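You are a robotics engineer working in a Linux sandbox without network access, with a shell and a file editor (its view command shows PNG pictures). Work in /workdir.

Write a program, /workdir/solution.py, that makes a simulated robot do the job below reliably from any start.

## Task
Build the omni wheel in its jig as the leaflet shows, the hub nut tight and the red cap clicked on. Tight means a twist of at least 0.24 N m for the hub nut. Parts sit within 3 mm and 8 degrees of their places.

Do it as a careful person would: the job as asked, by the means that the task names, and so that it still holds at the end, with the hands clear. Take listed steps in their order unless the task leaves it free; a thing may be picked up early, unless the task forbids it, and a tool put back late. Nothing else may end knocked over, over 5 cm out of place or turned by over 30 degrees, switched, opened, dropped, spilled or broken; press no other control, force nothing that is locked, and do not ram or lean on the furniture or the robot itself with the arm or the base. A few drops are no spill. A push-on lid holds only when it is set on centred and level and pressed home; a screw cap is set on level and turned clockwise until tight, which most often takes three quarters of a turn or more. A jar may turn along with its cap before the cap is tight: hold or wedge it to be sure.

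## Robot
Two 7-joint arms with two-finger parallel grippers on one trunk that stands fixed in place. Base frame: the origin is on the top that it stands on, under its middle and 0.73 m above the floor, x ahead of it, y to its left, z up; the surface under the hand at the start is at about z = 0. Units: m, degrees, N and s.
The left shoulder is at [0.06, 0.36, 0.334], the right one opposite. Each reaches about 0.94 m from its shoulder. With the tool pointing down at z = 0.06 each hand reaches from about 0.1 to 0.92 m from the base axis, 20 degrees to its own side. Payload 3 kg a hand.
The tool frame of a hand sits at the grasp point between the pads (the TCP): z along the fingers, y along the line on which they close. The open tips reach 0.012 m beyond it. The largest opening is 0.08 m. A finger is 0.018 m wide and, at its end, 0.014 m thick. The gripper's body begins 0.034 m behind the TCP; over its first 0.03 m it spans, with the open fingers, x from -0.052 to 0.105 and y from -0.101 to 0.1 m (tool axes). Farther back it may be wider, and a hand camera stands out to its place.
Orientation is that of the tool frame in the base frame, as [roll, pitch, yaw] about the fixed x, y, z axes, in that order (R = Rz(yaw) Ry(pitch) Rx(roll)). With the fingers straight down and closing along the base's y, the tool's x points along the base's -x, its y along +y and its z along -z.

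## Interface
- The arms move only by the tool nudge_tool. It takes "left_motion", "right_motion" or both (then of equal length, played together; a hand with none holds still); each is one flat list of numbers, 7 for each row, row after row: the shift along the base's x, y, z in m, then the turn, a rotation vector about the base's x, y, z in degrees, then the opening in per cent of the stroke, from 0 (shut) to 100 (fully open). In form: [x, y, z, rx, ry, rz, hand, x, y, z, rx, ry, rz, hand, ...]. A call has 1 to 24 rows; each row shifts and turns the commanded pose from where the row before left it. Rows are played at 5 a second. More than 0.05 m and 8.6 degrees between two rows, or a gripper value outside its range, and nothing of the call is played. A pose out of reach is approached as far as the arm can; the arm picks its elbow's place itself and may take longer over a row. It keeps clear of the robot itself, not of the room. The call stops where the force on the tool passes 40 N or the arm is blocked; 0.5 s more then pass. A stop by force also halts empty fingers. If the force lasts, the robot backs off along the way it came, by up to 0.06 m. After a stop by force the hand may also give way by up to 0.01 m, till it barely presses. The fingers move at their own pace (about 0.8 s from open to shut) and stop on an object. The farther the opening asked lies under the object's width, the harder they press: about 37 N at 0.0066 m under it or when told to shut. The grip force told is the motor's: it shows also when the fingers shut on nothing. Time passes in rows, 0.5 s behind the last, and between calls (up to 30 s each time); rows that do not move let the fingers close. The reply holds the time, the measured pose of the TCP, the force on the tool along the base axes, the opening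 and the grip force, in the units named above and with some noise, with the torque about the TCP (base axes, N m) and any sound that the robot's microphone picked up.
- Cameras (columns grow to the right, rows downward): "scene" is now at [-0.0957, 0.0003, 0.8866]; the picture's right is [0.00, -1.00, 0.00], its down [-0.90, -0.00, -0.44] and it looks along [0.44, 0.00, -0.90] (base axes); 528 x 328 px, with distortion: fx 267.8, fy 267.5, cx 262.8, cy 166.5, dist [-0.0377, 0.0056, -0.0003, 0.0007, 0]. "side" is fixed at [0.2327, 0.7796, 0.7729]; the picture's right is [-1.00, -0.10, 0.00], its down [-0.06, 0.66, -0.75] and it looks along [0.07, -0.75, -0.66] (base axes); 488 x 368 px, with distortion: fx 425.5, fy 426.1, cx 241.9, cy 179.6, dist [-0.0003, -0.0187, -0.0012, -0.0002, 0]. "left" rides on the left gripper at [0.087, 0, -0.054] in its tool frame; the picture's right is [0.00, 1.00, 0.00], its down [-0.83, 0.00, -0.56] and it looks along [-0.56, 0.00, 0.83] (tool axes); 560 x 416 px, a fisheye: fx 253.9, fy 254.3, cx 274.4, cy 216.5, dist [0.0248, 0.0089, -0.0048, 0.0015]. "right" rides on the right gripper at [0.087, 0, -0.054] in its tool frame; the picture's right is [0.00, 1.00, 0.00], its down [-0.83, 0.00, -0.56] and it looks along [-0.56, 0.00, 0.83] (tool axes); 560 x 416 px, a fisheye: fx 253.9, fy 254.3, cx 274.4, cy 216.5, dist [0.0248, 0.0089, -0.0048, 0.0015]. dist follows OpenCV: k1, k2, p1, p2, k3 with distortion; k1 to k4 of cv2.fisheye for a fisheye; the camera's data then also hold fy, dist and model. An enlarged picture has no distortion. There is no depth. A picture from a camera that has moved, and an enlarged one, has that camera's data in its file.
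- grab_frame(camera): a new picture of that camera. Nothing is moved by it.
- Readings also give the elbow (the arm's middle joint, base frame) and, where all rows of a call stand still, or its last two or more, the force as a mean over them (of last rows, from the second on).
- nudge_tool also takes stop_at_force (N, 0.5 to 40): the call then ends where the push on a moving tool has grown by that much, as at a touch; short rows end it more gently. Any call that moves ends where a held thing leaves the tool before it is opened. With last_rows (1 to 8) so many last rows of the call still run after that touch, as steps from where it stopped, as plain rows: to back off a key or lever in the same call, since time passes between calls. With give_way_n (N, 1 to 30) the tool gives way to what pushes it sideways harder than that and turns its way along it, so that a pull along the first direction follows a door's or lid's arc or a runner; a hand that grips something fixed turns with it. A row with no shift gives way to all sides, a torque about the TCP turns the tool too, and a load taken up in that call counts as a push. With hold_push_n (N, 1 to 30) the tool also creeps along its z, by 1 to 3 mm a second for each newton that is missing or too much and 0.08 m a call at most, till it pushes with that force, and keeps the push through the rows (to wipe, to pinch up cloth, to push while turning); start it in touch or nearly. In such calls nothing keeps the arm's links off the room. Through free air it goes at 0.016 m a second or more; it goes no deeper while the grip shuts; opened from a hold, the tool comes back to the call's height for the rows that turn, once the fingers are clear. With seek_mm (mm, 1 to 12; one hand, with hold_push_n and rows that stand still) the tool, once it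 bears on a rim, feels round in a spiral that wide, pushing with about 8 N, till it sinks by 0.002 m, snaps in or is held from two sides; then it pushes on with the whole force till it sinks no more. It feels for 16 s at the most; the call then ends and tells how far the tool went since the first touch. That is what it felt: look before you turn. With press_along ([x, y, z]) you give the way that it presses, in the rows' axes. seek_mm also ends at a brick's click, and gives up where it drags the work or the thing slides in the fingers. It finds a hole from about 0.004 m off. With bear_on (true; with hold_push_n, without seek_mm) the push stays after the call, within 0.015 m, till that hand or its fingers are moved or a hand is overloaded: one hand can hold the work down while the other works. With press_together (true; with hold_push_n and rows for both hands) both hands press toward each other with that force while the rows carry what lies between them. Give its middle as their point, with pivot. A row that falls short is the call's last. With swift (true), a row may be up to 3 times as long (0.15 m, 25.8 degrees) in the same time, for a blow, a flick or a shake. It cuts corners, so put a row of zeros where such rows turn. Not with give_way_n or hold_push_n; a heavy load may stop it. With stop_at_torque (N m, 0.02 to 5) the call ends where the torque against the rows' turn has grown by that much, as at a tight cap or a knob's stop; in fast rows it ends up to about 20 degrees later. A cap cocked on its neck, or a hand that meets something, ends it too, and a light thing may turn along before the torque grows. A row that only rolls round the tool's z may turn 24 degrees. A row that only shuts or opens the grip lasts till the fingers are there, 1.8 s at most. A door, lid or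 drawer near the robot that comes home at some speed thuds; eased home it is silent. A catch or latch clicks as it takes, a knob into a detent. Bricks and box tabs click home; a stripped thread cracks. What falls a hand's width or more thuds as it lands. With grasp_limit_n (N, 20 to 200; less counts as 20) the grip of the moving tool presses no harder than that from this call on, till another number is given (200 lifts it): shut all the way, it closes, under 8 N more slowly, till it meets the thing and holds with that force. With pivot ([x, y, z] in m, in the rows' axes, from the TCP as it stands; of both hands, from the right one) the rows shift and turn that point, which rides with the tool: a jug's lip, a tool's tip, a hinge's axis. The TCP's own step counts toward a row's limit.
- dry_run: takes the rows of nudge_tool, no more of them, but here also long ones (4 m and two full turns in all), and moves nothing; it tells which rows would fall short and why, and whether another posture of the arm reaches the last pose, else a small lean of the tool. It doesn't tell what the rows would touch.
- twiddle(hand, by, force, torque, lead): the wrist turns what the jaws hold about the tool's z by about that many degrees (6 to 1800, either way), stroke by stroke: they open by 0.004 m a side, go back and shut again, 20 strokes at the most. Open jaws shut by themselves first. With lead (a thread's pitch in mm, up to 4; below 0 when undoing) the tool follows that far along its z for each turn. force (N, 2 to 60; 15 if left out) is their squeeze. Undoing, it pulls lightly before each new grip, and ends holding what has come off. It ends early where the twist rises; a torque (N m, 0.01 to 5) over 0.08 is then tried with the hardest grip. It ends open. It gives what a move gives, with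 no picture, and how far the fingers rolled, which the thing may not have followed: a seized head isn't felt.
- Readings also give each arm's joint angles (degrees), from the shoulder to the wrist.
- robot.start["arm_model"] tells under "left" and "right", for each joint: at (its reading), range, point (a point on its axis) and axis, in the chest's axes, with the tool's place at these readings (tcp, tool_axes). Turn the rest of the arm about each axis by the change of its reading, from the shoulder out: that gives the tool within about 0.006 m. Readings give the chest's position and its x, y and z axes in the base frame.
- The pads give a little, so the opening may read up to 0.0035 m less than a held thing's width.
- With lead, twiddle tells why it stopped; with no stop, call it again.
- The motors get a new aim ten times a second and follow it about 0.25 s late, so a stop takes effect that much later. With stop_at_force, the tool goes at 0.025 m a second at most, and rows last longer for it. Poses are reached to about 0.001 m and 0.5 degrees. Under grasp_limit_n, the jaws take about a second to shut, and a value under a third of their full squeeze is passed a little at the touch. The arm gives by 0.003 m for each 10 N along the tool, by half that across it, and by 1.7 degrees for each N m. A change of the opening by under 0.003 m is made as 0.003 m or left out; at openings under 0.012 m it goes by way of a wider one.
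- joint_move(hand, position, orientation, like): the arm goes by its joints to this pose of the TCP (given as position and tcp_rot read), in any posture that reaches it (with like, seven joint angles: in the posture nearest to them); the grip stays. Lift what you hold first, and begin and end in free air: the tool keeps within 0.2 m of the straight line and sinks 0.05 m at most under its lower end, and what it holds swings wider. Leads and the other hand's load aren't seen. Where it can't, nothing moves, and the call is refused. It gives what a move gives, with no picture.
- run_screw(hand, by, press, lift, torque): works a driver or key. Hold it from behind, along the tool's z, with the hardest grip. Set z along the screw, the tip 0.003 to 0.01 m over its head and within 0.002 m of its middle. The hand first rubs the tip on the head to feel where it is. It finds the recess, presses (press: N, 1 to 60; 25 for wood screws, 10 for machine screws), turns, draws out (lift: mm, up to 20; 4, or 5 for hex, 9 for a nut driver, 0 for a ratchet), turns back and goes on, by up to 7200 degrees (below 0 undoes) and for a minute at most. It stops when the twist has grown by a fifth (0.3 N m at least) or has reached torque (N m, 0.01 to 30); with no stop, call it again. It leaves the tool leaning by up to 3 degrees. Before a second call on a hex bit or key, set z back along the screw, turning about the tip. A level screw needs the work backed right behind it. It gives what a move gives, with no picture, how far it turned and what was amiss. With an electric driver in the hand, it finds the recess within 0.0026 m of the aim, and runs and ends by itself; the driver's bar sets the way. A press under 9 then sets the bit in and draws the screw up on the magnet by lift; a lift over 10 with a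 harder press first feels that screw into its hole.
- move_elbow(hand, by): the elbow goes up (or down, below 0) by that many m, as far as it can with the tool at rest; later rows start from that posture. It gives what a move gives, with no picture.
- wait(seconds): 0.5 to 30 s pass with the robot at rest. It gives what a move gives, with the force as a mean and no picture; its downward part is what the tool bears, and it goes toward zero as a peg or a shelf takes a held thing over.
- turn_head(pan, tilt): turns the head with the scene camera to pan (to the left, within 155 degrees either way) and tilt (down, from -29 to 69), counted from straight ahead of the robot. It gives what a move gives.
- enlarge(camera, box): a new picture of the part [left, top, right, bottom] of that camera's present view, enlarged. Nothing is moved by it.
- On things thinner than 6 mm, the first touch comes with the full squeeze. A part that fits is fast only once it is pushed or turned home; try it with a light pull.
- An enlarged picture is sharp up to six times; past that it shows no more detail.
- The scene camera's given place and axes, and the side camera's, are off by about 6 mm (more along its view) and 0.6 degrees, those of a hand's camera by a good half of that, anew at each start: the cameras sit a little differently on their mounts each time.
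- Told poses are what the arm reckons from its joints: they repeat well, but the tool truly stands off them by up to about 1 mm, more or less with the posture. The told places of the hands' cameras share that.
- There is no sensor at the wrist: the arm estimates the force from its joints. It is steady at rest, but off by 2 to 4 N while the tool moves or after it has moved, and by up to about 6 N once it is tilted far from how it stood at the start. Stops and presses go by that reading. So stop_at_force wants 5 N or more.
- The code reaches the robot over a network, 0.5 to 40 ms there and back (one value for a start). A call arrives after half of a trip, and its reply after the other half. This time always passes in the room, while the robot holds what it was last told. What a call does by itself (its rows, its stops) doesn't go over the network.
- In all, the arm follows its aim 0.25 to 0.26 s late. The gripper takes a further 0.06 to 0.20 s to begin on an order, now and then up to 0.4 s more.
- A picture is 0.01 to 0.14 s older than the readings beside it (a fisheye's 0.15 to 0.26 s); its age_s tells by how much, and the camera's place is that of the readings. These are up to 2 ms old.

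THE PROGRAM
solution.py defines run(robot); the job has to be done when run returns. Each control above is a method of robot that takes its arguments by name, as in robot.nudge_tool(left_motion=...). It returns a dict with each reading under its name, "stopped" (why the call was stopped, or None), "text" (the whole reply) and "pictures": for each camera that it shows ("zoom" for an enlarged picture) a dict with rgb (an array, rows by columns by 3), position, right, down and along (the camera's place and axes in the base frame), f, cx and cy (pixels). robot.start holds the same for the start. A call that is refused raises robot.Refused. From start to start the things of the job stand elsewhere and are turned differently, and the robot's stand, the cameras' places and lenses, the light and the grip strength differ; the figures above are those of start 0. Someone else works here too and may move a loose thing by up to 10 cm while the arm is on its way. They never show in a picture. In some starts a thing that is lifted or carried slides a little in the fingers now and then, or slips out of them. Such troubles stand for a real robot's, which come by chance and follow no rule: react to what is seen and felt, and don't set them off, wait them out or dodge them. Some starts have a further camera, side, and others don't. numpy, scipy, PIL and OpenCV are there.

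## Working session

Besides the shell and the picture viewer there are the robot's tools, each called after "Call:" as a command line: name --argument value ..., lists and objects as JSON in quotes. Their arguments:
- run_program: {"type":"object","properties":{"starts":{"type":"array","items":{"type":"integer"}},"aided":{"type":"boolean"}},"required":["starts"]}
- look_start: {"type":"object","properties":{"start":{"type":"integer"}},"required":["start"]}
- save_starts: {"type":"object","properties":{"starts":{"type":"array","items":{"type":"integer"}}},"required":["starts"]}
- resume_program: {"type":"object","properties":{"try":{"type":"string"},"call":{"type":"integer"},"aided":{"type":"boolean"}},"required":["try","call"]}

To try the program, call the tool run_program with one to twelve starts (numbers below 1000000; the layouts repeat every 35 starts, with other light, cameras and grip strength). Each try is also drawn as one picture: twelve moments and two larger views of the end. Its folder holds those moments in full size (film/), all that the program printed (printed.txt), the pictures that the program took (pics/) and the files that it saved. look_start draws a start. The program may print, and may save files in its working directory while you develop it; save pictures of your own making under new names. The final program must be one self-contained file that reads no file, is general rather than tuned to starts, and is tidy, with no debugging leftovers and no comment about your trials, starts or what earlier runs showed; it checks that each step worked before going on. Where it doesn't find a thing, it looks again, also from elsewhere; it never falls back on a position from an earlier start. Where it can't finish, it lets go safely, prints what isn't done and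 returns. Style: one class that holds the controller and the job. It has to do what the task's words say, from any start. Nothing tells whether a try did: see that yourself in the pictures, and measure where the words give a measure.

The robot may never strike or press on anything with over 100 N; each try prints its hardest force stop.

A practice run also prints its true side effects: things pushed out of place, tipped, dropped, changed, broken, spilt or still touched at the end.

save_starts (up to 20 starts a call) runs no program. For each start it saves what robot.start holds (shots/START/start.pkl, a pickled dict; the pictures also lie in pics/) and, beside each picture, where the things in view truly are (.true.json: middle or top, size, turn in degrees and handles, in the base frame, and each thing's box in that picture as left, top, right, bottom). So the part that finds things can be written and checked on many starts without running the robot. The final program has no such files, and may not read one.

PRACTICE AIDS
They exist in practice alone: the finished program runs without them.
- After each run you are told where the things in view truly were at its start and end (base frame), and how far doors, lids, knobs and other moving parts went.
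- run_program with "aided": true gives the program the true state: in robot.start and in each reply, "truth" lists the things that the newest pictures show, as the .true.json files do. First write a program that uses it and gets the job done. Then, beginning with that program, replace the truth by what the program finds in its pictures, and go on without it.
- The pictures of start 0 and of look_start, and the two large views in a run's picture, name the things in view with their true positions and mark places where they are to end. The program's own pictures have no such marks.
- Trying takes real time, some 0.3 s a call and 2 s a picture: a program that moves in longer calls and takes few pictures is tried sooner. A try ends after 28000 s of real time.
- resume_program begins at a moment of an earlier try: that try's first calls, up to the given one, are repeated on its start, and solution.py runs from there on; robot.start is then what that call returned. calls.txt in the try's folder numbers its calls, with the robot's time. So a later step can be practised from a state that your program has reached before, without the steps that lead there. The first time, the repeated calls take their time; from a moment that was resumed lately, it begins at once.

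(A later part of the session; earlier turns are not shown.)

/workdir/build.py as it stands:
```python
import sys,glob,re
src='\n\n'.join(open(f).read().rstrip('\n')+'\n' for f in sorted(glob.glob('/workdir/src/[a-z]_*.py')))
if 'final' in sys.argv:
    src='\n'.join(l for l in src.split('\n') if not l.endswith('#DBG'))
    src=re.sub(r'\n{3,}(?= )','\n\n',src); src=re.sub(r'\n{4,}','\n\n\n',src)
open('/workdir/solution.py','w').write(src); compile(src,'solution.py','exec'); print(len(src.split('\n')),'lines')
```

Call:
run_program --starts '[325,326,327,328,329,330,331,332,333,334,335,356]'

```text
start 325: the program ran to its end; ended at 844 s after 577 calls; force stops 0; side effects: none; picture: runs/046_start325/film.png
truly, at the start (base frame, m): wheel hub middle [0.429, 0.003, 0.046], turned 73.0 degrees; roller carrier middle [0.168, 0.178, 0.008], turned 60.0 degrees; wheel roller middle [0.252, -0.165, 0.02], turned -111.0 degrees; wheel roller middle [0.233, -0.213, 0.02], turned -111.0 degrees; wheel roller middle [0.215, -0.262, 0.02], turned -111.0 degrees; wheel roller middle [0.196, -0.31, 0.02], turned -111.0 degrees; carrier cover middle [0.342, 0.163, 0.01], turned -1.0 degrees; roller carrier middle [0.255, 0.388, 0.008], turned 76.0 degrees; wheel roller middle [0.323, -0.192, 0.02], turned -111.0 degrees; wheel roller middle [0.304, -0.241, 0.02], turned -111.0 degrees; wheel roller middle [0.285, -0.289, 0.02], turned -111.0 degrees; wheel roller middle [0.267, -0.338, 0.02], turned -111.0 degrees; carrier cover middle [0.46, 0.327, 0.01], turned -95.0 degrees; hub nut middle [0.183, 0.042, 0.011], turned 175.0 degrees; hub cap middle [0.398, -0.181, 0.007], turned 33.0 degrees; wheel leaflet middle [0.611, -0.108, 0.133],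 turned -97.0 degrees
truly, at the end (base frame, m): wheel hub middle [0.33, 0.0, 0.054], turned 89.0 degrees; roller carrier middle [0.33, 0.0, 0.026], turned -1.0 degrees; wheel roller middle [0.33, 0.042, 0.031], turned -90.0 degrees; wheel roller middle [0.329, -0.042, 0.031], turned -91.0 degrees; wheel roller middle [0.3, -0.029, 0.066], turned -136.0 degrees; wheel roller middle [0.36, 0.03, 0.066], turned -135.0 degrees; carrier cover middle [0.33, 0.0, 0.044], turned -1.0 degrees; roller carrier middle [0.33, 0.0, 0.062], turned 44.0 degrees; wheel roller middle [0.371, 0.0, 0.031], turned -1.0 degrees; wheel roller middle [0.288, 0.001, 0.031], turned 179.0 degrees; wheel roller middle [0.301, 0.029, 0.066], turned -46.0 degrees; wheel roller middle [0.359, -0.03, 0.066], turned -46.0 degrees; carrier cover middle [0.33, 0.0, 0.08], turned -136.0 degrees; hub nut middle [0.33, 0.0, 0.1], turned 163.0 degrees; hub cap middle [0.33, 0.0, 0.11], turned 33.0 degrees
The wheel is built; the nut bore a twist of 0.49 N m.

start 326: the program ran to its end; ended at 931 s after 659 calls; force stops 0; side effects: none; picture: runs/046_start326/film.png
truly, at the start (base frame, m): wheel hub middle [0.206, -0.063, 0.046], turned -22.0 degrees; roller carrier middle [0.118, 0.114, 0.008], turned -99.0 degrees; wheel roller middle [0.319, 0.051, 0.02], turned -94.0 degrees; wheel roller middle [0.315, -0.001, 0.02], turned -94.0 degrees; wheel roller middle [0.312, -0.053, 0.02], turned -94.0 degrees; wheel roller middle [0.308, -0.104, 0.02], turned -94.0 degrees; carrier cover middle [0.252, 0.329, 0.01], turned -40.0 degrees; roller carrier middle [0.13, 0.482, 0.008], turned 94.0 degrees; wheel roller middle [0.395, 0.046, 0.02], turned -94.0 degrees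; wheel roller middle [0.391, -0.006, 0.02], turned -94.0 degrees; wheel roller middle [0.388, -0.058, 0.02], turned -94.0 degrees; wheel roller middle [0.384, -0.109, 0.02], turned -94.0 degrees; carrier cover middle [0.366, 0.589, 0.01], turned 104.0 degrees; hub nut middle [0.144, -0.2, 0.011], turned 7.0 degrees; hub cap middle [0.568, -0.009, 0.007], turned 76.0 degrees; wheel leaflet middle [0.559, 0.261, 0.133], turned -93.0 degrees
truly, at the end (base frame, m): wheel hub middle [0.33, 0.2, 0.054], turned -1.0 degrees; roller carrier middle [0.33, 0.2, 0.026], turned -91.0 degrees; wheel roller middle [0.289, 0.201, 0.031], turned -1.0 degrees; wheel roller middle [0.372, 0.2, 0.031], turned -1.0 degrees; wheel roller middle [0.3, 0.171, 0.066], turned -135.0 degrees; wheel roller middle [0.36, 0.171, 0.066], turned -45.0 degrees; carrier cover middle [0.33, 0.2, 0.044], turned -91.0 degrees; roller carrier middle [0.33, 0.2, 0.062], turned 45.0 degrees; wheel roller middle [0.359, 0.23, 0.066], turned 45.0 degrees; wheel roller middle [0.331, 0.242, 0.031], turned -91.0 degrees; wheel roller middle [0.33, 0.158, 0.031], turned -91.0 degrees; wheel roller middle [0.301, 0.23, 0.066], turned -46.0 degrees; carrier cover middle [0.33, 0.2, 0.08], turned 45.0 degrees; hub nut middle [0.33, 0.2, 0.1], turned 42.0 degrees; hub cap middle [0.33, 0.2, 0.11], turned 75.0 degrees
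The wheel is built; the nut bore a twist of 0.39 N m.

start 327: the program ran to its end; ended at 1026 s after 690 calls; force stops 0; side effects: none; picture: runs/046_start327/film.png
truly, at the start (base frame, m): wheel hub middle [0.395, 0.244, 0.046], turned -155.0 degrees; roller carrier middle [0.024, 0.497, 0.008], turned 66.0 degrees; wheel roller middle [0.122, 0.107, 0.02], turned -79.0 degrees; wheel roller middle [0.132, 0.056, 0.02], turned -79.0 degrees; wheel roller middle [0.142, 0.005, 0.02], turned -79.0 degrees; wheel roller middle [0.153, -0.046, 0.02], turned -79.0 degrees; carrier cover middle [0.314, 0.395, 0.01], turned -169.0 degrees; roller carrier middle [0.28, 0.569, 0.008], turned 87.0 degrees; wheel roller middle [0.197, 0.122, 0.02], turned -79.0 degrees; wheel roller middle [0.207, 0.071, 0.02], turned -79.0 degrees; wheel roller middle [0.217, 0.02, 0.02], turned -79.0 degrees; wheel roller middle [0.227, -0.031, 0.02], turned -79.0 degrees; carrier cover middle [0.443, 0.587, 0.01], turned -14.0 degrees; hub nut middle [0.292, -0.139, 0.011], turned 43.0 degrees; hub cap middle [0.399, -0.055, 0.007], turned 21.0 degrees; wheel leaflet middle [0.557, 0.268, 0.133], turned -93.0 degrees
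truly, at the end (base frame, m): wheel hub middle [0.28, 0.25, 0.054], turned 180.0 degrees; roller carrier middle [0.28, 0.25, 0.026], turned -1.0 degrees; wheel roller middle [0.31, 0.28, 0.066], turned -136.0 degrees; wheel roller middle [0.25, 0.22, 0.066], turned -135.0 degrees; wheel roller middle [0.309, 0.22, 0.066], turned -46.0 degrees; wheel roller middle [0.25, 0.28, 0.066], turned -46.0 degrees; carrier cover middle [0.28, 0.25, 0.044], turned 179.0 degrees; roller carrier middle [0.28, 0.25, 0.062], turned 44.0 degrees; wheel roller middle [0.28, 0.292, 0.031], turned -91.0 degrees; wheel roller middle [0.238, 0.25, 0.031], turned -1.0 degrees; wheel roller middle [0.28, 0.208, 0.031], turned 89.0 degrees; wheel roller middle [0.322, 0.25, 0.031], turned 179.0 degrees; carrier cover middle [0.28, 0.25, 0.08], turned 44.0 degrees; hub nut middle [0.28, 0.25, 0.1], turned 46.0 degrees; hub cap middle [0.28, 0.25, 0.11], turned 52.0 degrees
truly, parts that move: second right window sash turns from 0 (shut) to 80 (open) degrees: 0 at the start, 0 to 0 on the way, 0 at the end
The wheel is built; the nut bore a twist of 0.49 N m.

start 328: the program ran to its end; ended at 826 s after 566 calls; force stops 0; side effects: none; picture: runs/046_start328/film.png
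truly, at the start (base frame, m): wheel hub middle [0.414, -0.498, 0.046], turned -132.0 degrees; roller carrier middle [0.4, 0.048, 0.008], turned 57.0 degrees; wheel roller middle [0.321, -0.224, 0.02], turned -94.0 degrees; wheel roller middle [0.317, -0.275, 0.02], turned -94.0 degrees; wheel roller middle [0.314, -0.327, 0.02], turned -94.0 degrees; wheel roller middle [0.31, -0.379, 0.02], turned -94.0 degrees; carrier cover middle [0.161, -0.07, 0.01], turned 169.0 degrees; roller carrier middle [0.245, 0.267, 0.008], turned 26.0 degrees; wheel roller middle [0.397, -0.229, 0.02], turned -94.0 degrees; wheel roller middle [0.393, -0.281, 0.02], turned -94.0 degrees; wheel roller middle [0.39, -0.333, 0.02], turned -94.0 degrees; wheel roller middle [0.386, -0.384, 0.02], turned -94.0 degrees; carrier cover middle [0.532, 0.197, 0.01], turned 88.0 degrees; hub nut middle [0.454, -0.14, 0.011], turned -171.0 degrees; hub cap middle [0.524, -0.48, 0.007], turned 175.0 degrees; wheel leaflet middle [0.616, -0.152, 0.133], turned -83.0 degrees
truly, at the end (base frame, m): wheel hub middle [0.33, -0.1, 0.054], turned -91.0 degrees; roller carrier middle [0.33, -0.1, 0.026], turned 90.0 degrees; wheel roller middle [0.359, -0.13, 0.066], turned -45.0 degrees; wheel roller middle [0.33, -0.141, 0.031], turned -90.0 degrees; wheel roller middle [0.301, -0.07, 0.066], turned -45.0 degrees; wheel roller middle [0.301, -0.129, 0.066], turned -135.0 degrees; carrier cover middle [0.33, -0.1, 0.044], turned 180.0 degrees; roller carrier middle [0.33, -0.1, 0.062], turned -45.0 degrees; wheel roller middle [0.372, -0.1, 0.031], turned 180.0 degrees; wheel roller middle [0.33, -0.058, 0.031], turned -91.0 degrees; wheel roller middle [0.289, -0.1, 0.031], turned 0.0 degrees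; wheel roller middle [0.36, -0.071, 0.066], turned -135.0 degrees; carrier cover middle [0.33, -0.1, 0.08], turned 45.0 degrees; hub nut middle [0.33, -0.1, 0.1], turned 150.0 degrees; hub cap middle [0.33, -0.1, 0.11], turned -156.0 degrees
The wheel is built; the nut bore a twist of 0.58 N m.

start 329: the program ran to its end; ended at 885 s after 610 calls; force stops 0; side effects: none; picture: runs/046_start329/film.png
truly, at the start (base frame, m): wheel hub middle [0.548, 0.097, 0.046], turned -133.0 degrees; roller carrier middle [0.26, -0.172, 0.008], turned 164.0 degrees; wheel roller middle [0.623, -0.148, 0.02], turned 0.0 degrees; wheel roller middle [0.675, -0.148, 0.02], turned 0.0 degrees; wheel roller middle [0.727, -0.147, 0.02], turned 0.0 degrees; wheel roller middle [0.779, -0.147, 0.02], turned 0.0 degrees; carrier cover middle [0.436, -0.164, 0.01], turned 109.0 degrees; roller carrier middle [0.067, -0.115, 0.008], turned 173.0 degrees; wheel roller middle [0.622, -0.072, 0.02], turned 0.0 degrees; wheel roller middle [0.674, -0.072, 0.02], turned 0.0 degrees; wheel roller middle [0.726, -0.071, 0.02], turned 0.0 degrees; wheel roller middle [0.778, -0.071, 0.02], turned 0.0 degrees; carrier cover middle [0.256, 0.078, 0.01], turned 93.0 degrees; hub nut middle [0.547, -0.193, 0.011], turned 172.0 degrees; hub cap middle [0.711, 0.024, 0.007], turned 177.0 degrees; wheel leaflet middle [0.541, 0.268, 0.133], turned -3.0 degrees
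truly, at the end (base frame, m): wheel hub middle [0.45, -0.02, 0.054], turned 90.0 degrees; roller carrier middle [0.45, -0.02, 0.026], turned 180.0 degrees; wheel roller middle [0.451, 0.022, 0.031], turned 90.0 degrees; wheel roller middle [0.409, -0.019, 0.031], turned 180.0 degrees; wheel roller middle [0.42, -0.05, 0.066], turned 44.0 degrees; wheel roller middle [0.48, -0.05, 0.066], turned -46.0 degrees; carrier cover middle [0.45, -0.02, 0.044], turned 90.0 degrees; roller carrier middle [0.45, -0.02, 0.062], turned -136.0 degrees; wheel roller middle [0.45, -0.061, 0.031], turned -90.0 degrees; wheel roller middle [0.492, -0.02, 0.031], turned 0.0 degrees; wheel roller middle [0.421, 0.01, 0.066], turned -46.0 degrees; wheel roller middle [0.48, 0.009, 0.066], turned 44.0 degrees; carrier cover middle [0.45, -0.02, 0.08], turned 44.0 degrees; hub nut middle [0.45, -0.02, 0.1], turned 160.0 degrees; hub cap middle [0.45, -0.02, 0.11], turned -167.0 degrees; second left window handle middle [0.141, 0.579, 0.447], turned to 0.0 degrees (shut 0.0, open 90.0)
truly, parts that move: second left window handle turns from 0 (shut) to 90 (open) degrees: 0 at the start, 0 to 0 on the way, 0 at the end
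The wheel is built; the nut bore a twist of 0.49 N m.

start 330: the program ran to its end; ended at 745 s after 506 calls; force stops 0; side effects: none; picture: runs/046_start330/film.png
truly, at the start (base frame, m): wheel hub middle [0.438, -0.267, 0.046], turned -124.0 degrees; roller carrier middle [0.171, 0.048, 0.008], turned 121.0 degrees; wheel roller middle [0.21, -0.156, 0.02], turned -67.0 degrees; wheel roller middle [0.23, -0.204, 0.02], turned -67.0 degrees; wheel roller middle [0.251, -0.252, 0.02], turned -67.0 degrees; wheel roller middle [0.271, -0.3, 0.02], turned -67.0 degrees; carrier cover middle [0.368, 0.183, 0.01], turned 113.0 degrees; roller carrier middle [0.21, 0.257, 0.008], turned 137.0 degrees; wheel roller middle [0.28, -0.126, 0.02], turned -67.0 degrees; wheel roller middle [0.3, -0.174, 0.02], turned -67.0 degrees; wheel roller middle [0.321, -0.222, 0.02], turned -67.0 degrees; wheel roller middle [0.341, -0.27, 0.02], turned -67.0 degrees; carrier cover middle [0.515, 0.314, 0.01], turned 102.0 degrees; hub nut middle [0.486, -0.054, 0.011], turned -115.0 degrees; hub cap middle [0.522, -0.263, 0.007], turned 32.0 degrees; wheel leaflet middle [0.642, -0.007, 0.133], turned -93.0 degrees
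truly, at the end (base frame, m): wheel hub middle [0.33, 0.0, 0.054], turned -91.0 degrees; roller carrier middle [0.33, 0.0, 0.026], turned 91.0 degrees; wheel roller middle [0.33, -0.041, 0.031], turned 91.0 degrees; wheel roller middle [0.301, -0.03, 0.066], turned -135.0 degrees; wheel roller middle [0.36, -0.029, 0.066], turned -45.0 degrees; wheel roller middle [0.359, 0.03, 0.066], turned 46.0 degrees; carrier cover middle [0.33, 0.0, 0.044], turned 91.0 degrees; roller carrier middle [0.33, 0.0, 0.062], turned 135.0 degrees; wheel roller middle [0.33, 0.042, 0.031], turned -89.0 degrees; wheel roller middle [0.288, 0.0, 0.031], turned -179.0 degrees; wheel roller middle [0.372, 0.0, 0.031], turned 1.0 degrees; wheel roller middle [0.3, 0.029, 0.066], turned -45.0 degrees; carrier cover middle [0.33, 0.0, 0.08], turned 45.0 degrees; hub nut middle [0.33, 0.0, 0.1], turned -156.0 degrees; hub cap middle [0.33, 0.0, 0.11], turned 31.0 degrees
The wheel is built; the nut bore a twist of 0.51 N m.

start 331: the program ran to its end; ended at 851 s after 592 calls; force stops 0; side effects: none; picture: runs/046_start331/film.png
truly, at the start (base frame, m): wheel hub middle [0.456, -0.263, 0.046], turned 80.0 degrees; roller carrier middle [0.138, -0.061, 0.008], turned 33.0 degrees; wheel roller middle [0.257, -0.247, 0.02], turned -90.0 degrees; wheel roller middle [0.257, -0.299, 0.02], turned -90.0 degrees; wheel roller middle [0.257, -0.351, 0.02], turned -90.0 degrees; wheel roller middle [0.257, -0.403, 0.02], turned -90.0 degrees; carrier cover middle [0.412, 0.096, 0.01], turned 28.0 degrees; roller carrier middle [0.214, 0.118, 0.008], turned -129.0 degrees; wheel roller middle [0.333, -0.247, 0.02], turned -90.0 degrees; wheel roller middle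 [0.333, -0.299, 0.02], turned -90.0 degrees; wheel roller middle [0.333, -0.351, 0.02], turned -90.0 degrees; wheel roller middle [0.333, -0.403, 0.02], turned -90.0 degrees; carrier cover middle [0.611, 0.16, 0.01], turned -130.0 degrees; hub nut middle [0.181, -0.207, 0.011], turned -44.0 degrees; hub cap middle [0.441, -0.195, 0.007], turned 96.0 degrees; wheel leaflet middle [0.622, -0.17, 0.133], turned -91.0 degrees
truly, at the end (base frame, m): wheel hub middle [0.33, -0.1, 0.054], turned 90.0 degrees; roller carrier middle [0.33, -0.1, 0.026], turned 91.0 degrees; wheel roller middle [0.331, -0.143, 0.031], turned -89.0 degrees; wheel roller middle [0.329, -0.058, 0.031], turned -89.0 degrees; wheel roller middle [0.359, -0.13, 0.066], turned -45.0 degrees; wheel roller middle [0.3, -0.129, 0.066], turned 44.0 degrees; carrier cover middle [0.33, -0.1, 0.044], turned 1.0 degrees; roller carrier middle [0.33, -0.1, 0.062], turned -135.0 degrees; wheel roller middle [0.288, -0.101, 0.031], turned -179.0 degrees; wheel roller middle [0.371, -0.099, 0.031], turned 1.0 degrees; wheel roller middle [0.36, -0.07, 0.066], turned -136.0 degrees; wheel roller middle [0.3, -0.07, 0.066], turned 135.0 degrees; carrier cover middle [0.33, -0.1, 0.08], turned -136.0 degrees; hub nut middle [0.33, -0.1, 0.1], turned -52.0 degrees; hub cap middle [0.33, -0.1, 0.11], turned 96.0 degrees
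The wheel is built; the nut bore a twist of 0.45 N m.

start 332: the program ran to its end; ended at 787 s after 530 calls; force stops 0; side effects: none; picture: runs/046_start332/film.png
truly, at the start (base frame, m): wheel hub middle [0.146, -0.257, 0.046], turned -34.0 degrees; roller carrier middle [0.142, 0.091, 0.008], turned 16.0 degrees; wheel roller middle [0.264, -0.023, 0.02], turned -95.0 degrees; wheel roller middle [0.259, -0.075, 0.02], turned -95.0 degrees; wheel roller middle [0.255, -0.127, 0.02], turned -95.0 degrees; wheel roller middle [0.251, -0.179, 0.02], turned -95.0 degrees; carrier cover middle [0.395, 0.274, 0.01], turned 169.0 degrees; roller carrier middle [0.236, 0.294, 0.008], turned -3.0 degrees; wheel roller middle [0.339, -0.029, 0.02], turned -95.0 degrees; wheel roller middle [0.335, -0.081, 0.02], turned -95.0 degrees; wheel roller middle [0.331, -0.133, 0.02], turned -95.0 degrees; wheel roller middle [0.327, -0.185, 0.02], turned -95.0 degrees; carrier cover middle [0.371, 0.46, 0.01], turned -28.0 degrees; hub nut middle [0.448, -0.093, 0.011], turned 105.0 degrees; hub cap middle [0.172, -0.083, 0.007], turned 73.0 degrees; wheel leaflet middle [0.62, 0.041, 0.133], turned -98.0 degrees
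truly, at the end (base frame, m): wheel hub middle [0.33, 0.1, 0.054], turned -90.0 degrees; roller carrier middle [0.33, 0.1, 0.026], turned 0.0 degrees; wheel roller middle [0.372, 0.1, 0.031], turned 0.0 degrees; wheel roller middle [0.3, 0.13, 0.066], turned -45.0 degrees; wheel roller middle [0.36, 0.07, 0.066], turned -45.0 degrees; wheel roller middle [0.36, 0.129, 0.066], turned -135.0 degrees; carrier cover middle [0.33, 0.1, 0.044], turned 180.0 degrees; roller carrier middle [0.33, 0.1, 0.062], turned -45.0 degrees; wheel roller middle [0.33, 0.143, 0.031], turned -90.0 degrees; wheel roller middle [0.288, 0.101, 0.031], turned 0.0 degrees; wheel roller middle [0.331, 0.058, 0.031], turned -90.0 degrees; wheel roller middle [0.3, 0.07, 0.066], turned -135.0 degrees; carrier cover middle [0.33, 0.1, 0.08], turned -135.0 degrees; hub nut middle [0.33, 0.1, 0.1], turned 83.0 degrees; hub cap middle [0.33, 0.1, 0.11], turned 104.0 degrees
truly, parts that move: second right window handle turns from 0 (shut) to 90 (open) degrees: 0 at the start, 0 to 0 on the way, 0 at the end
The wheel is built; the nut bore a twist of 0.50 N m.

start 333: the program ran to its end; ended at 842 s after 579 calls; force stops 0; side effects: none; picture: runs/046_start333/film.png
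truly, at the start (base frame, m): wheel hub middle [0.429, -0.162, 0.046], turned -55.0 degrees; roller carrier middle [0.181, 0.043, 0.008], turned -100.0 degrees; wheel roller middle [0.261, -0.114, 0.02], turned -92.0 degrees; wheel roller middle [0.259, -0.166, 0.02], turned -92.0 degrees; wheel roller middle [0.258, -0.218, 0.02], turned -92.0 degrees; wheel roller middle [0.256, -0.27, 0.02], turned -92.0 degrees; carrier cover middle [0.316, 0.246, 0.01], turned -42.0 degrees; roller carrier middle [0.24, 0.402, 0.008], turned -152.0 degrees; wheel roller middle [0.337, -0.117, 0.02], turned -92.0 degrees; wheel roller middle [0.335, -0.169, 0.02], turned -92.0 degrees; wheel roller middle [0.334, -0.221, 0.02], turned -92.0 degrees; wheel roller middle [0.332, -0.273, 0.02], turned -92.0 degrees; carrier cover middle [0.491, 0.221, 0.01], turned 12.0 degrees; hub nut middle [0.356, 0.103, 0.011], turned -177.0 degrees; hub cap middle [0.326, -0.386, 0.007], turned 26.0 degrees; wheel leaflet middle [0.611, -0.095, 0.133], turned -97.0 degrees
truly, at the end (base frame, m): wheel hub middle [0.33, 0.0, 0.054], turned 0.0 degrees; roller carrier middle [0.33, 0.0, 0.026], turned -89.0 degrees; wheel roller middle [0.33, -0.042, 0.031], turned -89.0 degrees; wheel roller middle [0.371, 0.0, 0.031], turned 1.0 degrees; wheel roller middle [0.3, 0.029, 0.066], turned -45.0 degrees; wheel roller middle [0.359, -0.03, 0.066], turned -45.0 degrees; carrier cover middle [0.33, 0.0, 0.044], turned -89.0 degrees; roller carrier middle [0.33, -0.001, 0.062], turned -135.0 degrees; wheel roller middle [0.329, 0.041, 0.031], turned -89.0 degrees; wheel roller middle [0.287, -0.001, 0.031], turned 1.0 degrees; wheel roller middle [0.36, 0.03, 0.066], turned -135.0 degrees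; wheel roller middle [0.3, -0.031, 0.066], turned -135.0 degrees; carrier cover middle [0.33, -0.001, 0.08], turned -45.0 degrees; hub nut middle [0.33, 0.0, 0.1], turned 143.0 degrees; hub cap middle [0.33, 0.0, 0.11], turned 43.0 degrees
The wheel is built; the nut bore a twist of 0.51 N m.

start 334: the program ran to its end; ended at 803 s after 540 calls; force stops 0; side effects: none; picture: runs/046_start334/film.png
truly, at the start (base frame, m): wheel hub middle [0.198, -0.039, 0.046], turned -26.0 degrees; roller carrier middle [0.165, 0.143, 0.008], turned -104.0 degrees; wheel roller middle [0.224, -0.164, 0.02], turned -97.0 degrees; wheel roller middle [0.218, -0.215, 0.02], turned -97.0 degrees; wheel roller middle [0.212, -0.267, 0.02], turned -97.0 degrees; wheel roller middle [0.206, -0.319, 0.02], turned -97.0 degrees; carrier cover middle [0.377, 0.16, 0.01], turned 116.0 degrees; roller carrier middle [0.286, 0.322, 0.008], turned -57.0 degrees; wheel roller middle [0.3, -0.173, 0.02], turned -97.0 degrees; wheel roller middle [0.294, -0.224, 0.02], turned -97.0 degrees; wheel roller middle [0.288, -0.276, 0.02], turned -97.0 degrees; wheel roller middle [0.281, -0.328, 0.02], turned -97.0 degrees; carrier cover middle [0.531, 0.236, 0.01], turned -93.0 degrees; hub nut middle [0.444, -0.296, 0.011], turned 149.0 degrees; hub cap middle [0.285, -0.411, 0.007], turned -173.0 degrees; wheel leaflet middle [0.623, -0.101, 0.133], turned -96.0 degrees
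truly, at the end (base frame, m): wheel hub middle [0.33, -0.05, 0.054], turned 0.0 degrees; roller carrier middle [0.33, -0.05, 0.026], turned -90.0 degrees; wheel roller middle [0.288, -0.051, 0.031], turned -180.0 degrees; wheel roller middle [0.33, -0.092, 0.031], turned -90.0 degrees; wheel roller middle [0.3, -0.08, 0.066], turned -135.0 degrees; wheel roller middle [0.359, -0.08, 0.067], turned -45.0 degrees; carrier cover middle [0.33, -0.05, 0.044], turned 90.0 degrees; roller carrier middle [0.33, -0.05, 0.062], turned -45.0 degrees; wheel roller middle [0.33, -0.009, 0.031], turned -90.0 degrees; wheel roller middle [0.372, -0.05, 0.031], turned 0.0 degrees; wheel roller middle [0.36, -0.021, 0.066], turned -135.0 degrees; wheel roller middle [0.3, -0.02, 0.066], turned -45.0 degrees; carrier cover middle [0.33, -0.05, 0.08], turned -135.0 degrees; hub nut middle [0.33, -0.05, 0.1], turned 127.0 degrees; hub cap middle [0.33, -0.05, 0.11], turned 113.0 degrees
truly, parts that move: second left window handle turns from 0 (shut) to 90 (open) degrees: 0 at the start, 0 to 0 on the way, 0 at the end; second right window handle turns from 0 (shut) to 90 (open) degrees: 0 at the start, 0 to 0 on the way, 0 at the end
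The wheel is built; the nut bore a twist of 0.53 N m.

start 335: the program ran to its end; ended at 858 s after 586 calls; force stops 0; side effects: none; picture: runs/046_start335/film.png
truly, at the start (base frame, m): wheel hub middle [0.446, -0.103, 0.046], turned 93.0 degrees; roller carrier middle [0.168, 0.144, 0.008], turned -61.0 degrees; wheel roller middle [0.231, -0.053, 0.02], turned -114.0 degrees; wheel roller middle [0.21, -0.101, 0.02], turned -114.0 degrees; wheel roller middle [0.189, -0.148, 0.02], turned -114.0 degrees; wheel roller middle [0.169, -0.196, 0.02], turned -114.0 degrees; carrier cover middle [0.328, 0.257, 0.01], turned 14.0 degrees; roller carrier middle [0.224, 0.414, 0.008], turned 2.0 degrees; wheel roller middle [0.301, -0.083, 0.02], turned -114.0 degrees; wheel roller middle [0.28, -0.131, 0.02], turned -114.0 degrees; wheel roller middle [0.259, -0.179, 0.02], turned -114.0 degrees; wheel roller middle [0.238, -0.226, 0.02], turned -114.0 degrees; carrier cover middle [0.38, 0.484, 0.01], turned -22.0 degrees; hub nut middle [0.416, -0.18, 0.011], turned -87.0 degrees; hub cap middle [0.569, -0.171, 0.007], turned -145.0 degrees; second right window handle middle [0.929, -0.209, 0.447], turned to 0.0 degrees (shut 0.0, open 90.0)
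truly, at the end (base frame, m): wheel hub middle [0.33, 0.1, 0.054], turned 89.0 degrees; roller carrier middle [0.33, 0.1, 0.026], turned -91.0 degrees; wheel roller middle [0.331, 0.142, 0.031], turned -91.0 degrees; wheel roller middle [0.33, 0.059, 0.031], turned -91.0 degrees; wheel roller middle [0.301, 0.131, 0.066], turned -46.0 degrees; wheel roller middle [0.36, 0.07, 0.066], turned -46.0 degrees; carrier cover middle [0.33, 0.1, 0.044], turned -1.0 degrees; roller carrier middle [0.33, 0.1, 0.062], turned 44.0 degrees; wheel roller middle [0.372, 0.1, 0.031], turned 179.0 degrees; wheel roller middle [0.288, 0.101, 0.031], turned 179.0 degrees; wheel roller middle [0.36, 0.13, 0.066], turned -136.0 degrees; wheel roller middle [0.3, 0.071, 0.066], turned -136.0 degrees; carrier cover middle [0.33, 0.1, 0.08], turned -46.0 degrees; hub nut middle [0.33, 0.1, 0.1], turned -82.0 degrees; hub cap middle [0.33, 0.1, 0.11], turned -116.0 degrees
truly, parts that move: second right window handle turns from 0 (shut) to 90 (open) degrees: 0 at the start, 0 to 0 on the way, 0 at the end
The wheel is built; the nut bore a twist of 0.45 N m.

start 356: the program ran to its end; ended at 840 s after 561 calls; force stops 0; side effects: none; picture: runs/046_start356/film.png
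truly, at the start (base frame, m): wheel hub middle [0.112, -0.231, 0.046], turned -14.0 degrees; roller carrier middle [0.233, 0.09, 0.008], turned 83.0 degrees; wheel roller middle [0.297, -0.215, 0.02], turned -91.0 degrees; wheel roller middle [0.296, -0.267, 0.02], turned -91.0 degrees; wheel roller middle [0.295, -0.319, 0.02], turned -91.0 degrees; wheel roller middle [0.293, -0.371, 0.02], turned -91.0 degrees; carrier cover middle [0.387, 0.03, 0.01], turned -89.0 degrees; roller carrier middle [0.259, 0.241, 0.008], turned 87.0 degrees; wheel roller middle [0.373, -0.217, 0.02], turned -91.0 degrees; wheel roller middle [0.372, -0.269, 0.02], turned -91.0 degrees; wheel roller middle [0.371, -0.321, 0.02], turned -91.0 degrees; wheel roller middle [0.369, -0.373, 0.02], turned -91.0 degrees; carrier cover middle [0.457, 0.3, 0.01], turned 12.0 degrees; hub nut middle [0.186, -0.349, 0.011], turned -88.0 degrees; hub cap middle [0.438, -0.412, 0.007], turned -4.0 degrees; roller holder middle [0.333, -0.294, 0.011], turned -91.0 degrees
truly, at the end (base frame, m): wheel hub middle [0.33, -0.1, 0.054], turned -1.0 degrees; roller carrier middle [0.33, -0.1, 0.026], turned 89.0 degrees; wheel roller middle [0.372, -0.1, 0.031], turned -1.0 degrees; wheel roller middle [0.33, -0.142, 0.031], turned -91.0 degrees; wheel roller middle [0.3, -0.07, 0.067], turned -45.0 degrees; wheel roller middle [0.301, -0.13, 0.066], turned -135.0 degrees; carrier cover middle [0.33, -0.1, 0.044], turned -91.0 degrees; roller carrier middle [0.33, -0.1, 0.062], turned 45.0 degrees; wheel roller middle [0.33, -0.058, 0.031], turned -91.0 degrees; wheel roller middle [0.289, -0.099, 0.031], turned 179.0 degrees; wheel roller middle [0.36, -0.07, 0.066], turned -135.0 degrees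; wheel roller middle [0.36, -0.13, 0.066], turned -45.0 degrees; carrier cover middle [0.33, -0.1, 0.08], turned -46.0 degrees; hub nut middle [0.33, -0.1, 0.1], turned -4.0 degrees; hub cap middle [0.33, -0.1, 0.11], turned 56.0 degrees
The wheel is built; the nut bore a twist of 0.50 N m.
```

```bash
cd /workdir && cp -r src old/src10 && for r in runs/046_*; do echo == $r $(grep -c 'dry run' $r/log.txt) dry $(grep -c 'refused' $r/log.txt) refused; grep -E 'LOST|NOT SEATED|FAILED|NO WAY|passed its limit|off aim|set down|thud|crack' $r/log.txt | cut -c1-130 | head -8; done; grep -A8 'STEP nut' runs/046_start356/log.txt | cut -c1-140; python3 build.py final; grep -cE 'DBG|open\(|pickle|self\.log' solution.py; awk 'length>120{print FILENAME": "FNR": "length}' solution.py; python3 -m pyflakes solution.py 2>&1 | head
```

```text
== runs/046_start325 1 dry 0 refused
 138.2 LOST blue carrier (329.4 0.1 112.0 | 180.0 -0.1 179.1)
 318.6 NOT SEATED
 333.4 NOT SEATED
== runs/046_start326 0 dry 0 refused
 371.5 set down yellow carrier (300.0 400.0 0.0 | 0.0 0.0 0.0) [-35.6 13.8 11.4 147.8 14 62.1 10] 0.85
 417.7 set down yellow carrier (300.0 400.0 0.0 | 0.0 0.0 0.0) [58.7 58.8 23.1 69.7 -23.8 56.1 -140] 0.50
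 885.2 set down cap (500.0 -60.0 0.0 | 0.0 0.0 0.0) [6 25.7 25.2 140.7 -0.6 -1.3 -32] 0.23
== runs/046_start327 0 dry 0 refused
 142.2 set down blue carrier (320.0 80.0 0.0 | 0.0 0.0 0.0) [25.1 15.7 0.3 145.1 55.5 53.8 22.7] 0.90
 394.7 set down yellow carrier (280.0 400.0 0.0 | 0.0 0.0 0.0) [-42.4 15.5 33.6 150 153 -19 -119] 2.21
 402.8 LOST yellow carrier (334.9 601.9 85.3 | -177.5 4.1 -137.5)
 461.8 set down yellow carrier (280.0 400.0 0.0 | 0.0 0.0 0.0) [-42.4 15.5 33.6 150 153 -19 -119] 2.18
 682.6 set down yellow cover (300.0 400.0 0.0 | 0.0 0.0 0.0) [-42.4 17.9 34.9 146.7 150.5 -21 -116] 2.11
 731.9 LOST yellow cover (299.5 400.6 83.5 | -179.9 -0.1 179.4)
== runs/046_start328 0 dry 0 refused
 780.5 set down cap (340.0 40.0 0.0 | 0.0 0.0 0.0) [55 18.7 -0 139.2 0 22.1 10] 0.28
== runs/046_start329 0 dry 0 refused
  88.8 LOST hub (546.7 97.3 125.9 | 180.0 0.1 136.6)
 146.1 set down hub (600.0 40.0 0.0 | 0.0 0.0 0.0) [51.7 35.6 -6.5 115.3 -122.4 53.7 -23] 1.21
 378.1 LOST blue cover (435.6 -164.0 84.1 | -179.9 -0.1 19.5)
== runs/046_start330 0 dry 0 refused
== runs/046_start331 5 dry 9 refused
 465.3 LOST roller 5 (302.2 -130.7 87.6 | 179.9 -0.1 45.8)
 483.3      NO WAY left [51.2 23.9 18.4 112.5 -6.4 35.5 -39.3] [66.9 31.7 7.9 97.6 3.3 31.6 -20]
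 520.0 set down roller 6 (333.2 -351.4 18.6 | -0.1 0.2 89.6) [67 56.7 3 67.5 -3 55.7 -110] 0.48
== runs/046_start332 1 dry 0 refused
 320.4 NOT SEATED
== runs/046_start333 1 dry 0 refused
 372.3 set down yellow carrier (320.0 340.0 0.0 | 0.0 0.0 0.0) [68.2 67.2 -0 49.5 0 63.3 23.2] 0.44
 374.7 LOST yellow carrier (344.3 376.6 74.0 | -180.0 0.0 -144.0)
== runs/046_start334 0 dry 0 refused
 466.2 set down roller 5 (280.2 -328.7 18.7 | 0.0 0.1 83.1) [53.9 57.1 21.7 69.9 -0.7 65 -119] 0.64
== runs/046_start335 0 dry 0 refused
 360.1 set down yellow carrier (320.0 340.0 0.0 | 0.0 0.0 0.0) [53.8 48.8 11.6 87 16.3 40.2 94] 0.33
 574.1 LOST nut (416.0 -179.3 74.0 | 179.9 0.2 120.9)
 813.7 set down cap (460.0 -200.0 0.0 | 0.0 0.0 0.0) [6.1 15.8 13.9 159.8 -0.1 -14.8 -11] 0.24
== runs/046_start356 0 dry 0 refused
 565.9 set down nut (160.0 -140.0 0.0 | 0.0 0.0 0.0) [74.1 12.3 0.4 149.6 -13 69.6 -5] 0.96
 541.7 STEP nut
 541.7 pick nut right (191.6 -346.1 29.5 | -180.0 -52.0 -179.6) [3.2 1.1 0 168.2 2.6 62.7 0.6] 9.77
 557.3    see nut (186.7 -349.0 0.3 | -0.0 0.0 0.4) off [-0.9 -2.9 0.3 -0 0 -0] score 0.82 cover 1.00
 562.2    see nut (187.1 -348.8 0.3 | -0.0 0.0 0.4) off [0.3 0.2 0.1 -0 0 -0] score 0.89 cover 1.00
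 563.4    gap 14.20 35.00
 565.9 set down nut (160.0 -140.0 0.0 | 0.0 0.0 0.0) [74.1 12.3 0.4 149.6 -13 69.6 -5] 0.96
 574.0    see nut (160.1 -139.2 60.1 | -0.2 -0.0 90.0) off [0.5 -0.2 0.1 -0 0.1 0] score 0.87 cover 0.67
 579.2      stopped: stopped in row 12 (right hand): touch
 581.3 pick nut left (160.0 -140.0 14.0 | 180.0 0.0 105.0) [78.7 21.2 0 135 -0 23.9 3.7] 1.22
1745 lines
0
python3.13: No module named pyflakes
```

View /workdir/runs/046_start356/film.png

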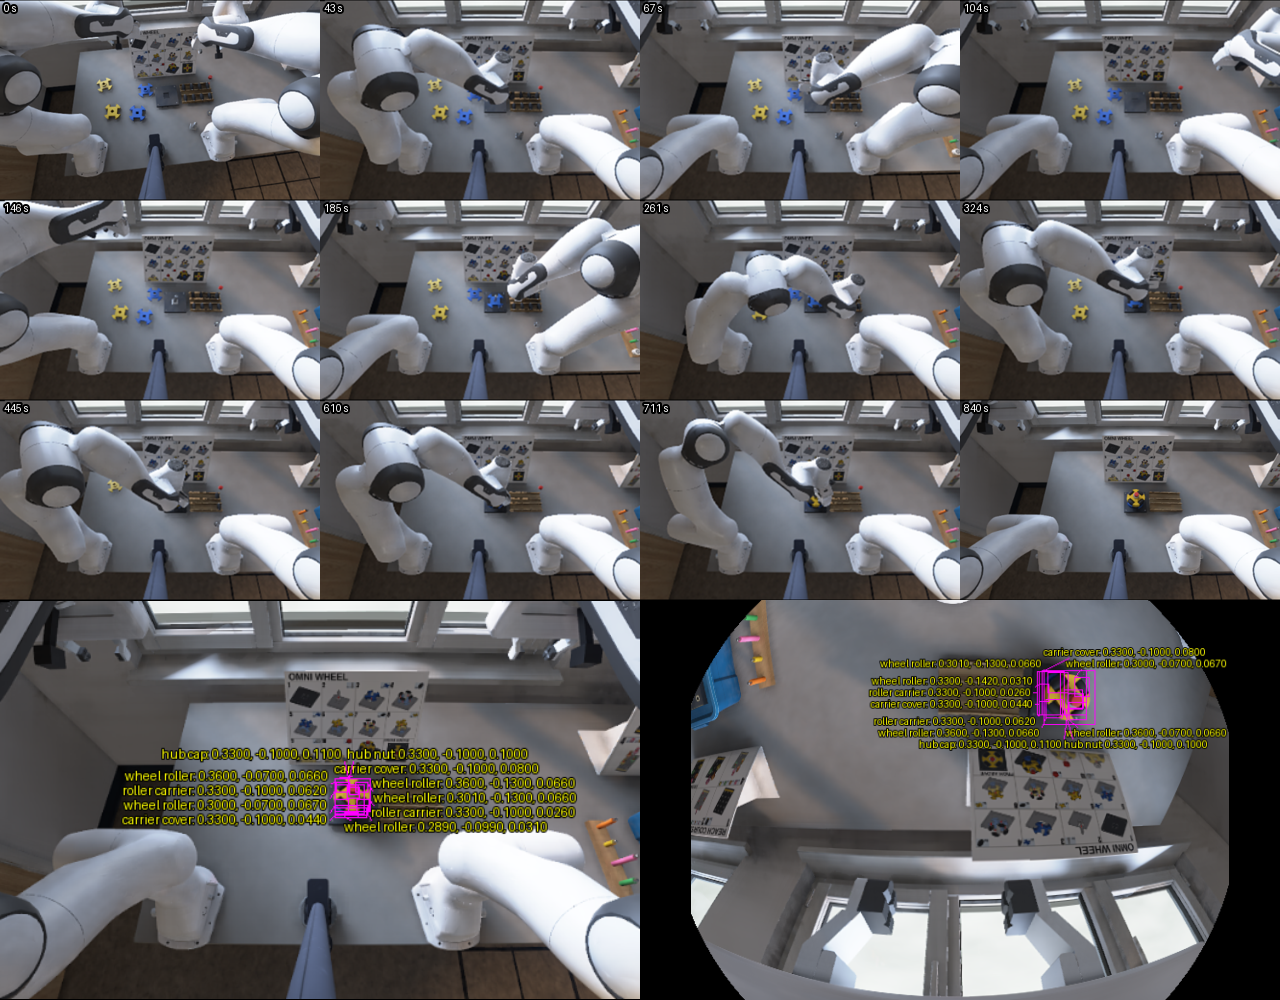

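```bash
cd /workdir && for r in 325 327 329 331 333 335; do echo == $r; grep -B5 -A3 -E 'LOST' runs/046_start$r/log.txt | cut -c1-150; done; for r in runs/041_* runs/042_* runs/036_*; do echo -n "$(grep -c LOST $r/log.txt) "; done
```

```text
== 325
 133.3    see blue carrier (329.2 0.5 137.9 | 0.3 0.1 -1.2) off [-0.6 0.2 -7.6 0.2 0.1 -0.1] score 0.90 cover 0.79
 133.3    see hub (329.3 0.4 8.3 | 0.3 0.1 -1.0) off [-0.1 -0 0 0.3 0.1 -0] score 0.74 cover 0.88
 136.6      stopped: (329.2 -0.1 116.6 | 180.0 -0.1 179.1) stopped in row 3 (right hand): the held thing left the tool; the commanded pose is now the 
 138.2      stopped: stopped in row 5 (right hand): touch
 138.2    peck 0 height 71.08 err [0.1 -0.1] [0.4 0.7 2]
 138.2 LOST blue carrier (329.4 0.1 112.0 | 180.0 -0.1 179.1)
 141.8    see blue carrier (329.0 0.8 18.1 | 0.2 0.3 -0.3) off [-0.3 0.5 -0.2 -0.1 0.2 0.7] score 0.86 cover 0.92
 143.1 dump 2 rss 346
 143.1 STEP roller 1 of the blue carrier
== 327
 390.4    see yellow carrier (279.8 568.7 -0.1 | -0.0 -0.0 -3.2) off [-0.1 0.1 -0 -0 -0 -0] score 0.94 cover 1.00
 392.2    gap 40.30 31.70
 394.7 set down yellow carrier (280.0 400.0 0.0 | 0.0 0.0 0.0) [-42.4 15.5 33.6 150 153 -19 -119] 2.21
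 394.7      via left (355.5 601.9 110.0 | -176.8 13.8 -136.3)
 402.8      stopped: (334.9 601.9 85.3 | -177.5 4.1 -137.5) stopped (left hand): the held thing left the tool; the commanded pose is now the measured 
 402.8 LOST yellow carrier (334.9 601.9 85.3 | -177.5 4.1 -137.5)
 402.8      via left (352.9 594.3 110.0 | -177.3 14.4 -135.7)
 409.8 pick yellow carrier left (336.2 602.1 14.0 | -180.0 0.0 -137.6) [-41.2 6.4 -0 161.3 0 12.2 1.1] 5.80
 422.5    see yellow carrier (294.0 575.9 -0.1 | 0.0 0.0 -2.2) off [-6.4 6.4 -0.1 0 0 0.4] score 0.95 cover 1.00
--
 705.5      via left (425.3 495.8 191.3 | -131.7 26.5 -142.9)
 722.9    see yellow cover (299.6 400.5 0.3 | 0.0 0.1 -0.5) off [-0.4 0.5 0.3 0 0.1 -0.5] score 0.90 cover 1.00
 727.8    see yellow cover (299.8 400.2 0.2 | 0.1 0.2 -0.5) off [0.1 -0.3 -0.1 0 0.1 0] score 0.86 cover 0.80
 729.1    gap 31.10 32.20
 730.7      stopped: (299.7 400.7 33.5 | -180.0 -0.1 179.4) stopped in row 4 (right hand): the held thing left the tool; the commanded pose is now the
 731.9 LOST yellow cover (299.5 400.6 83.5 | -179.9 -0.1 179.4)
 731.9 pick yellow cover right (299.7 400.5 23.8 | 180.0 -0.1 179.5) [72.4 69 0.2 44.7 -0.1 66.2 73] 1.71
 735.2    see yellow cover (300.4 400.7 0.3 | 0.2 0.4 -0.9) off [0.8 0.2 -0 0.2 0.3 -0.5] score 0.92 cover 1.00
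 741.8    see yellow cover (300.6 400.5 0.3 | 0.2 0.3 -0.9) off [0.2 -0.2 0 -0 -0.1 0] score 0.90 cover 0.80
== 329
  74.2 pick hub right (545.4 97.8 66.0 | -180.0 -0.0 135.8) [43.3 35 0 99.9 -0 45.1 87.6] 0.62
  79.5    see hub (547.0 97.4 -0.2 | -0.1 -0.1 46.6) off [0.8 -1.5 -0.2 -0.1 -0.1 0.8] score 0.68 cover 1.00
  84.4    see hub (547.2 97.4 0.1 | 0.1 -0.1 -43.2) off [0.1 0.2 0.4 -0 0 0.2] score 0.69 cover 1.00
  86.1    gap 15.80 31.50
  88.8      stopped: (546.7 97.3 125.9 | 180.0 0.1 136.6) stopped in row 3 (right hand): the held thing left the tool; the commanded pose is now the m
  88.8 LOST hub (546.7 97.3 125.9 | 180.0 0.1 136.6)
  88.8 pick hub right (546.9 97.4 65.8 | 179.9 0.1 136.6) [43.2 35.1 0 99.7 -0.1 45.1 86.7] 0.61
  92.4    see hub (526.9 95.7 -5.8 | 15.3 -10.2 -39.1) off [-13.5 -15 -5.5 15.5 -9.4 5.6] score 0.18 cover 1.00
 104.1       hits hub 0.62(529 97 34 up-0.1) 0.34(538 7 80 up-0.1) 0.33(503 91 27 up-0.1)
--
 364.5      via right (407.1 -19.4 160.0 | 179.9 -0.3 0.3)
 369.2    see blue cover (435.7 -164.0 0.1 | -0.0 -0.0 19.3) off [-0.4 0.5 0.1 -0 -0 -0.1] score 0.89 cover 1.00
 374.1    see blue cover (435.4 -164.1 -0.1 | 0.0 0.0 -160.7) off [0.3 -0 -0.2 0 0 -0] score 0.82 cover 0.80
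 375.7    gap 30.80 31.20
 378.1      stopped: (435.6 -164.0 84.1 | -179.9 -0.1 19.5) stopped in row 3 (right hand): the held thing left the tool; the commanded pose is now the
 378.1 LOST blue cover (435.6 -164.0 84.1 | -179.9 -0.1 19.5)
 378.1 pick blue cover right (435.7 -164.0 23.6 | 180.0 -0.0 19.3) [27.5 10.4 -0 151.5 -0.1 18.1 -171.6] 1.05
 381.4    see blue cover (436.6 -166.3 0.1 | 0.1 0.1 -160.9) off [-0 2.4 -0.1 0.1 0.1 -0.2] score 0.88 cover 1.00
 387.5    see blue cover (436.4 -166.0 0.2 | 0.1 0.0 -160.9) off [0.1 -0.3 0.2 -0 -0 -0] score 0.86 cover 0.80
== 331
 454.8    see roller 5 (298.8 -130.4 142.1 | 0.1 0.0 -134.9) off [0.8 0.2 -4.2 -0 -0 -0.2] score 0.92 cover 0.71
 454.8    see yellow carrier (330.0 -100.1 53.8 | -0.0 0.1 45.5) off [0.6 -0.8 0.1 0 -0 0.1] score 0.90 cover 0.88
 456.1      stopped: (301.4 -129.3 161.6 | 179.9 -0.1 45.8) stopped in row 1 (left hand): the held thing left the tool; the commanded pose is now the 
 465.3      stopped: stopped in row 15 (left hand): touch
 465.3    peck 0 height 1.61 err [1.1 -1.6] [-1.3 1.5 3.3]
 465.3 LOST roller 5 (302.2 -130.7 87.6 | 179.9 -0.1 45.8)
 469.0    see roller 5 (299.6 -130.2 65.2 | 0.0 -0.1 -135.3) off [0.8 -0.5 -1.2 -0 -0 -0.8] score 0.84 cover 0.65
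 470.2 dump 11 rss 346
 470.2 STEP roller 4 of the yellow carrier
== 333
 362.9    see yellow carrier (240.9 402.1 0.7 | 0.0 0.0 27.1) off [0.6 2.1 0.7 0 0 -0.5] score 0.95 cover 1.00
 367.9    see yellow carrier (241.1 402.0 0.8 | -0.0 0.0 -62.9) off [0.2 0.1 0.1 -0 0 0] score 0.94 cover 1.00
 369.6    gap 40.20 39.20
 372.3 set down yellow carrier (320.0 340.0 0.0 | 0.0 0.0 0.0) [68.2 67.2 -0 49.5 0 63.3 23.2] 0.44
 374.7      stopped: (344.3 376.6 74.0 | -180.0 0.0 -144.0) stopped (right hand): the held thing left the tool; the commanded pose is now the measured
 374.7 LOST yellow carrier (344.3 376.6 74.0 | -180.0 0.0 -144.0)
 374.7      via right (349.5 375.6 110.0 | -180.0 0.0 -139.5)
 377.2 pick yellow carrier right (304.8 347.9 15.0 | -180.0 0.0 -99.0) [70.9 54.7 -0 72.6 0 52.7 -10.1] 1.68
 381.3    see yellow carrier (296.5 362.1 0.6 | -0.3 -0.2 -20.9) off [-10.4 12.7 0.6 -0.3 -0.1 -11.9] score 0.93 cover 1.00
== 335
 559.2 pick nut left (415.9 -178.3 14.0 | 180.0 0.0 120.7) [56.5 37.4 0 105 -0 37.6 -2.7] 0.42
 565.1    see nut (416.1 -179.5 0.1 | -0.0 0.0 0.7) off [0.2 -1.2 0.1 -0 0 -0] score 0.70 cover 1.00
 570.0    see nut (416.3 -179.5 -0.3 | -0.1 0.0 -59.3) off [0.1 0.2 -0.3 -0 0 0] score 0.63 cover 1.00
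 571.7    gap 35.20 27.80
 574.1      stopped: (416.0 -179.3 74.0 | 179.9 0.2 120.9) stopped in row 3 (left hand): the held thing left the tool; the commanded pose is now the m
 574.1 LOST nut (416.0 -179.3 74.0 | 179.9 0.2 120.9)
 574.1 pick nut left (416.1 -179.5 14.1 | -180.0 -0.0 120.7) [55.5 37.6 1.1 104.7 -1.1 37.8 -2] 0.41
 578.3    see nut (416.1 -179.0 -0.4 | -0.1 0.0 -59.3) off [-0.4 0.2 -0.4 -0.1 0 -0] score 0.72 cover 1.00
 578.3       rests 52/0.72/up1.0 50/0.71/up1.0 -12/0.26/up-0.8 -15/0.28/up-0.8 -16/0.27/up-1.0 -16/0.27/up-0.8
1 0 0 0 0 0 1 0 0 0 0 0 0 0 1 0 0 0 0 0 0 0 0 0 0 0 0 0 0 0 2 0 0 0 0 0 
```

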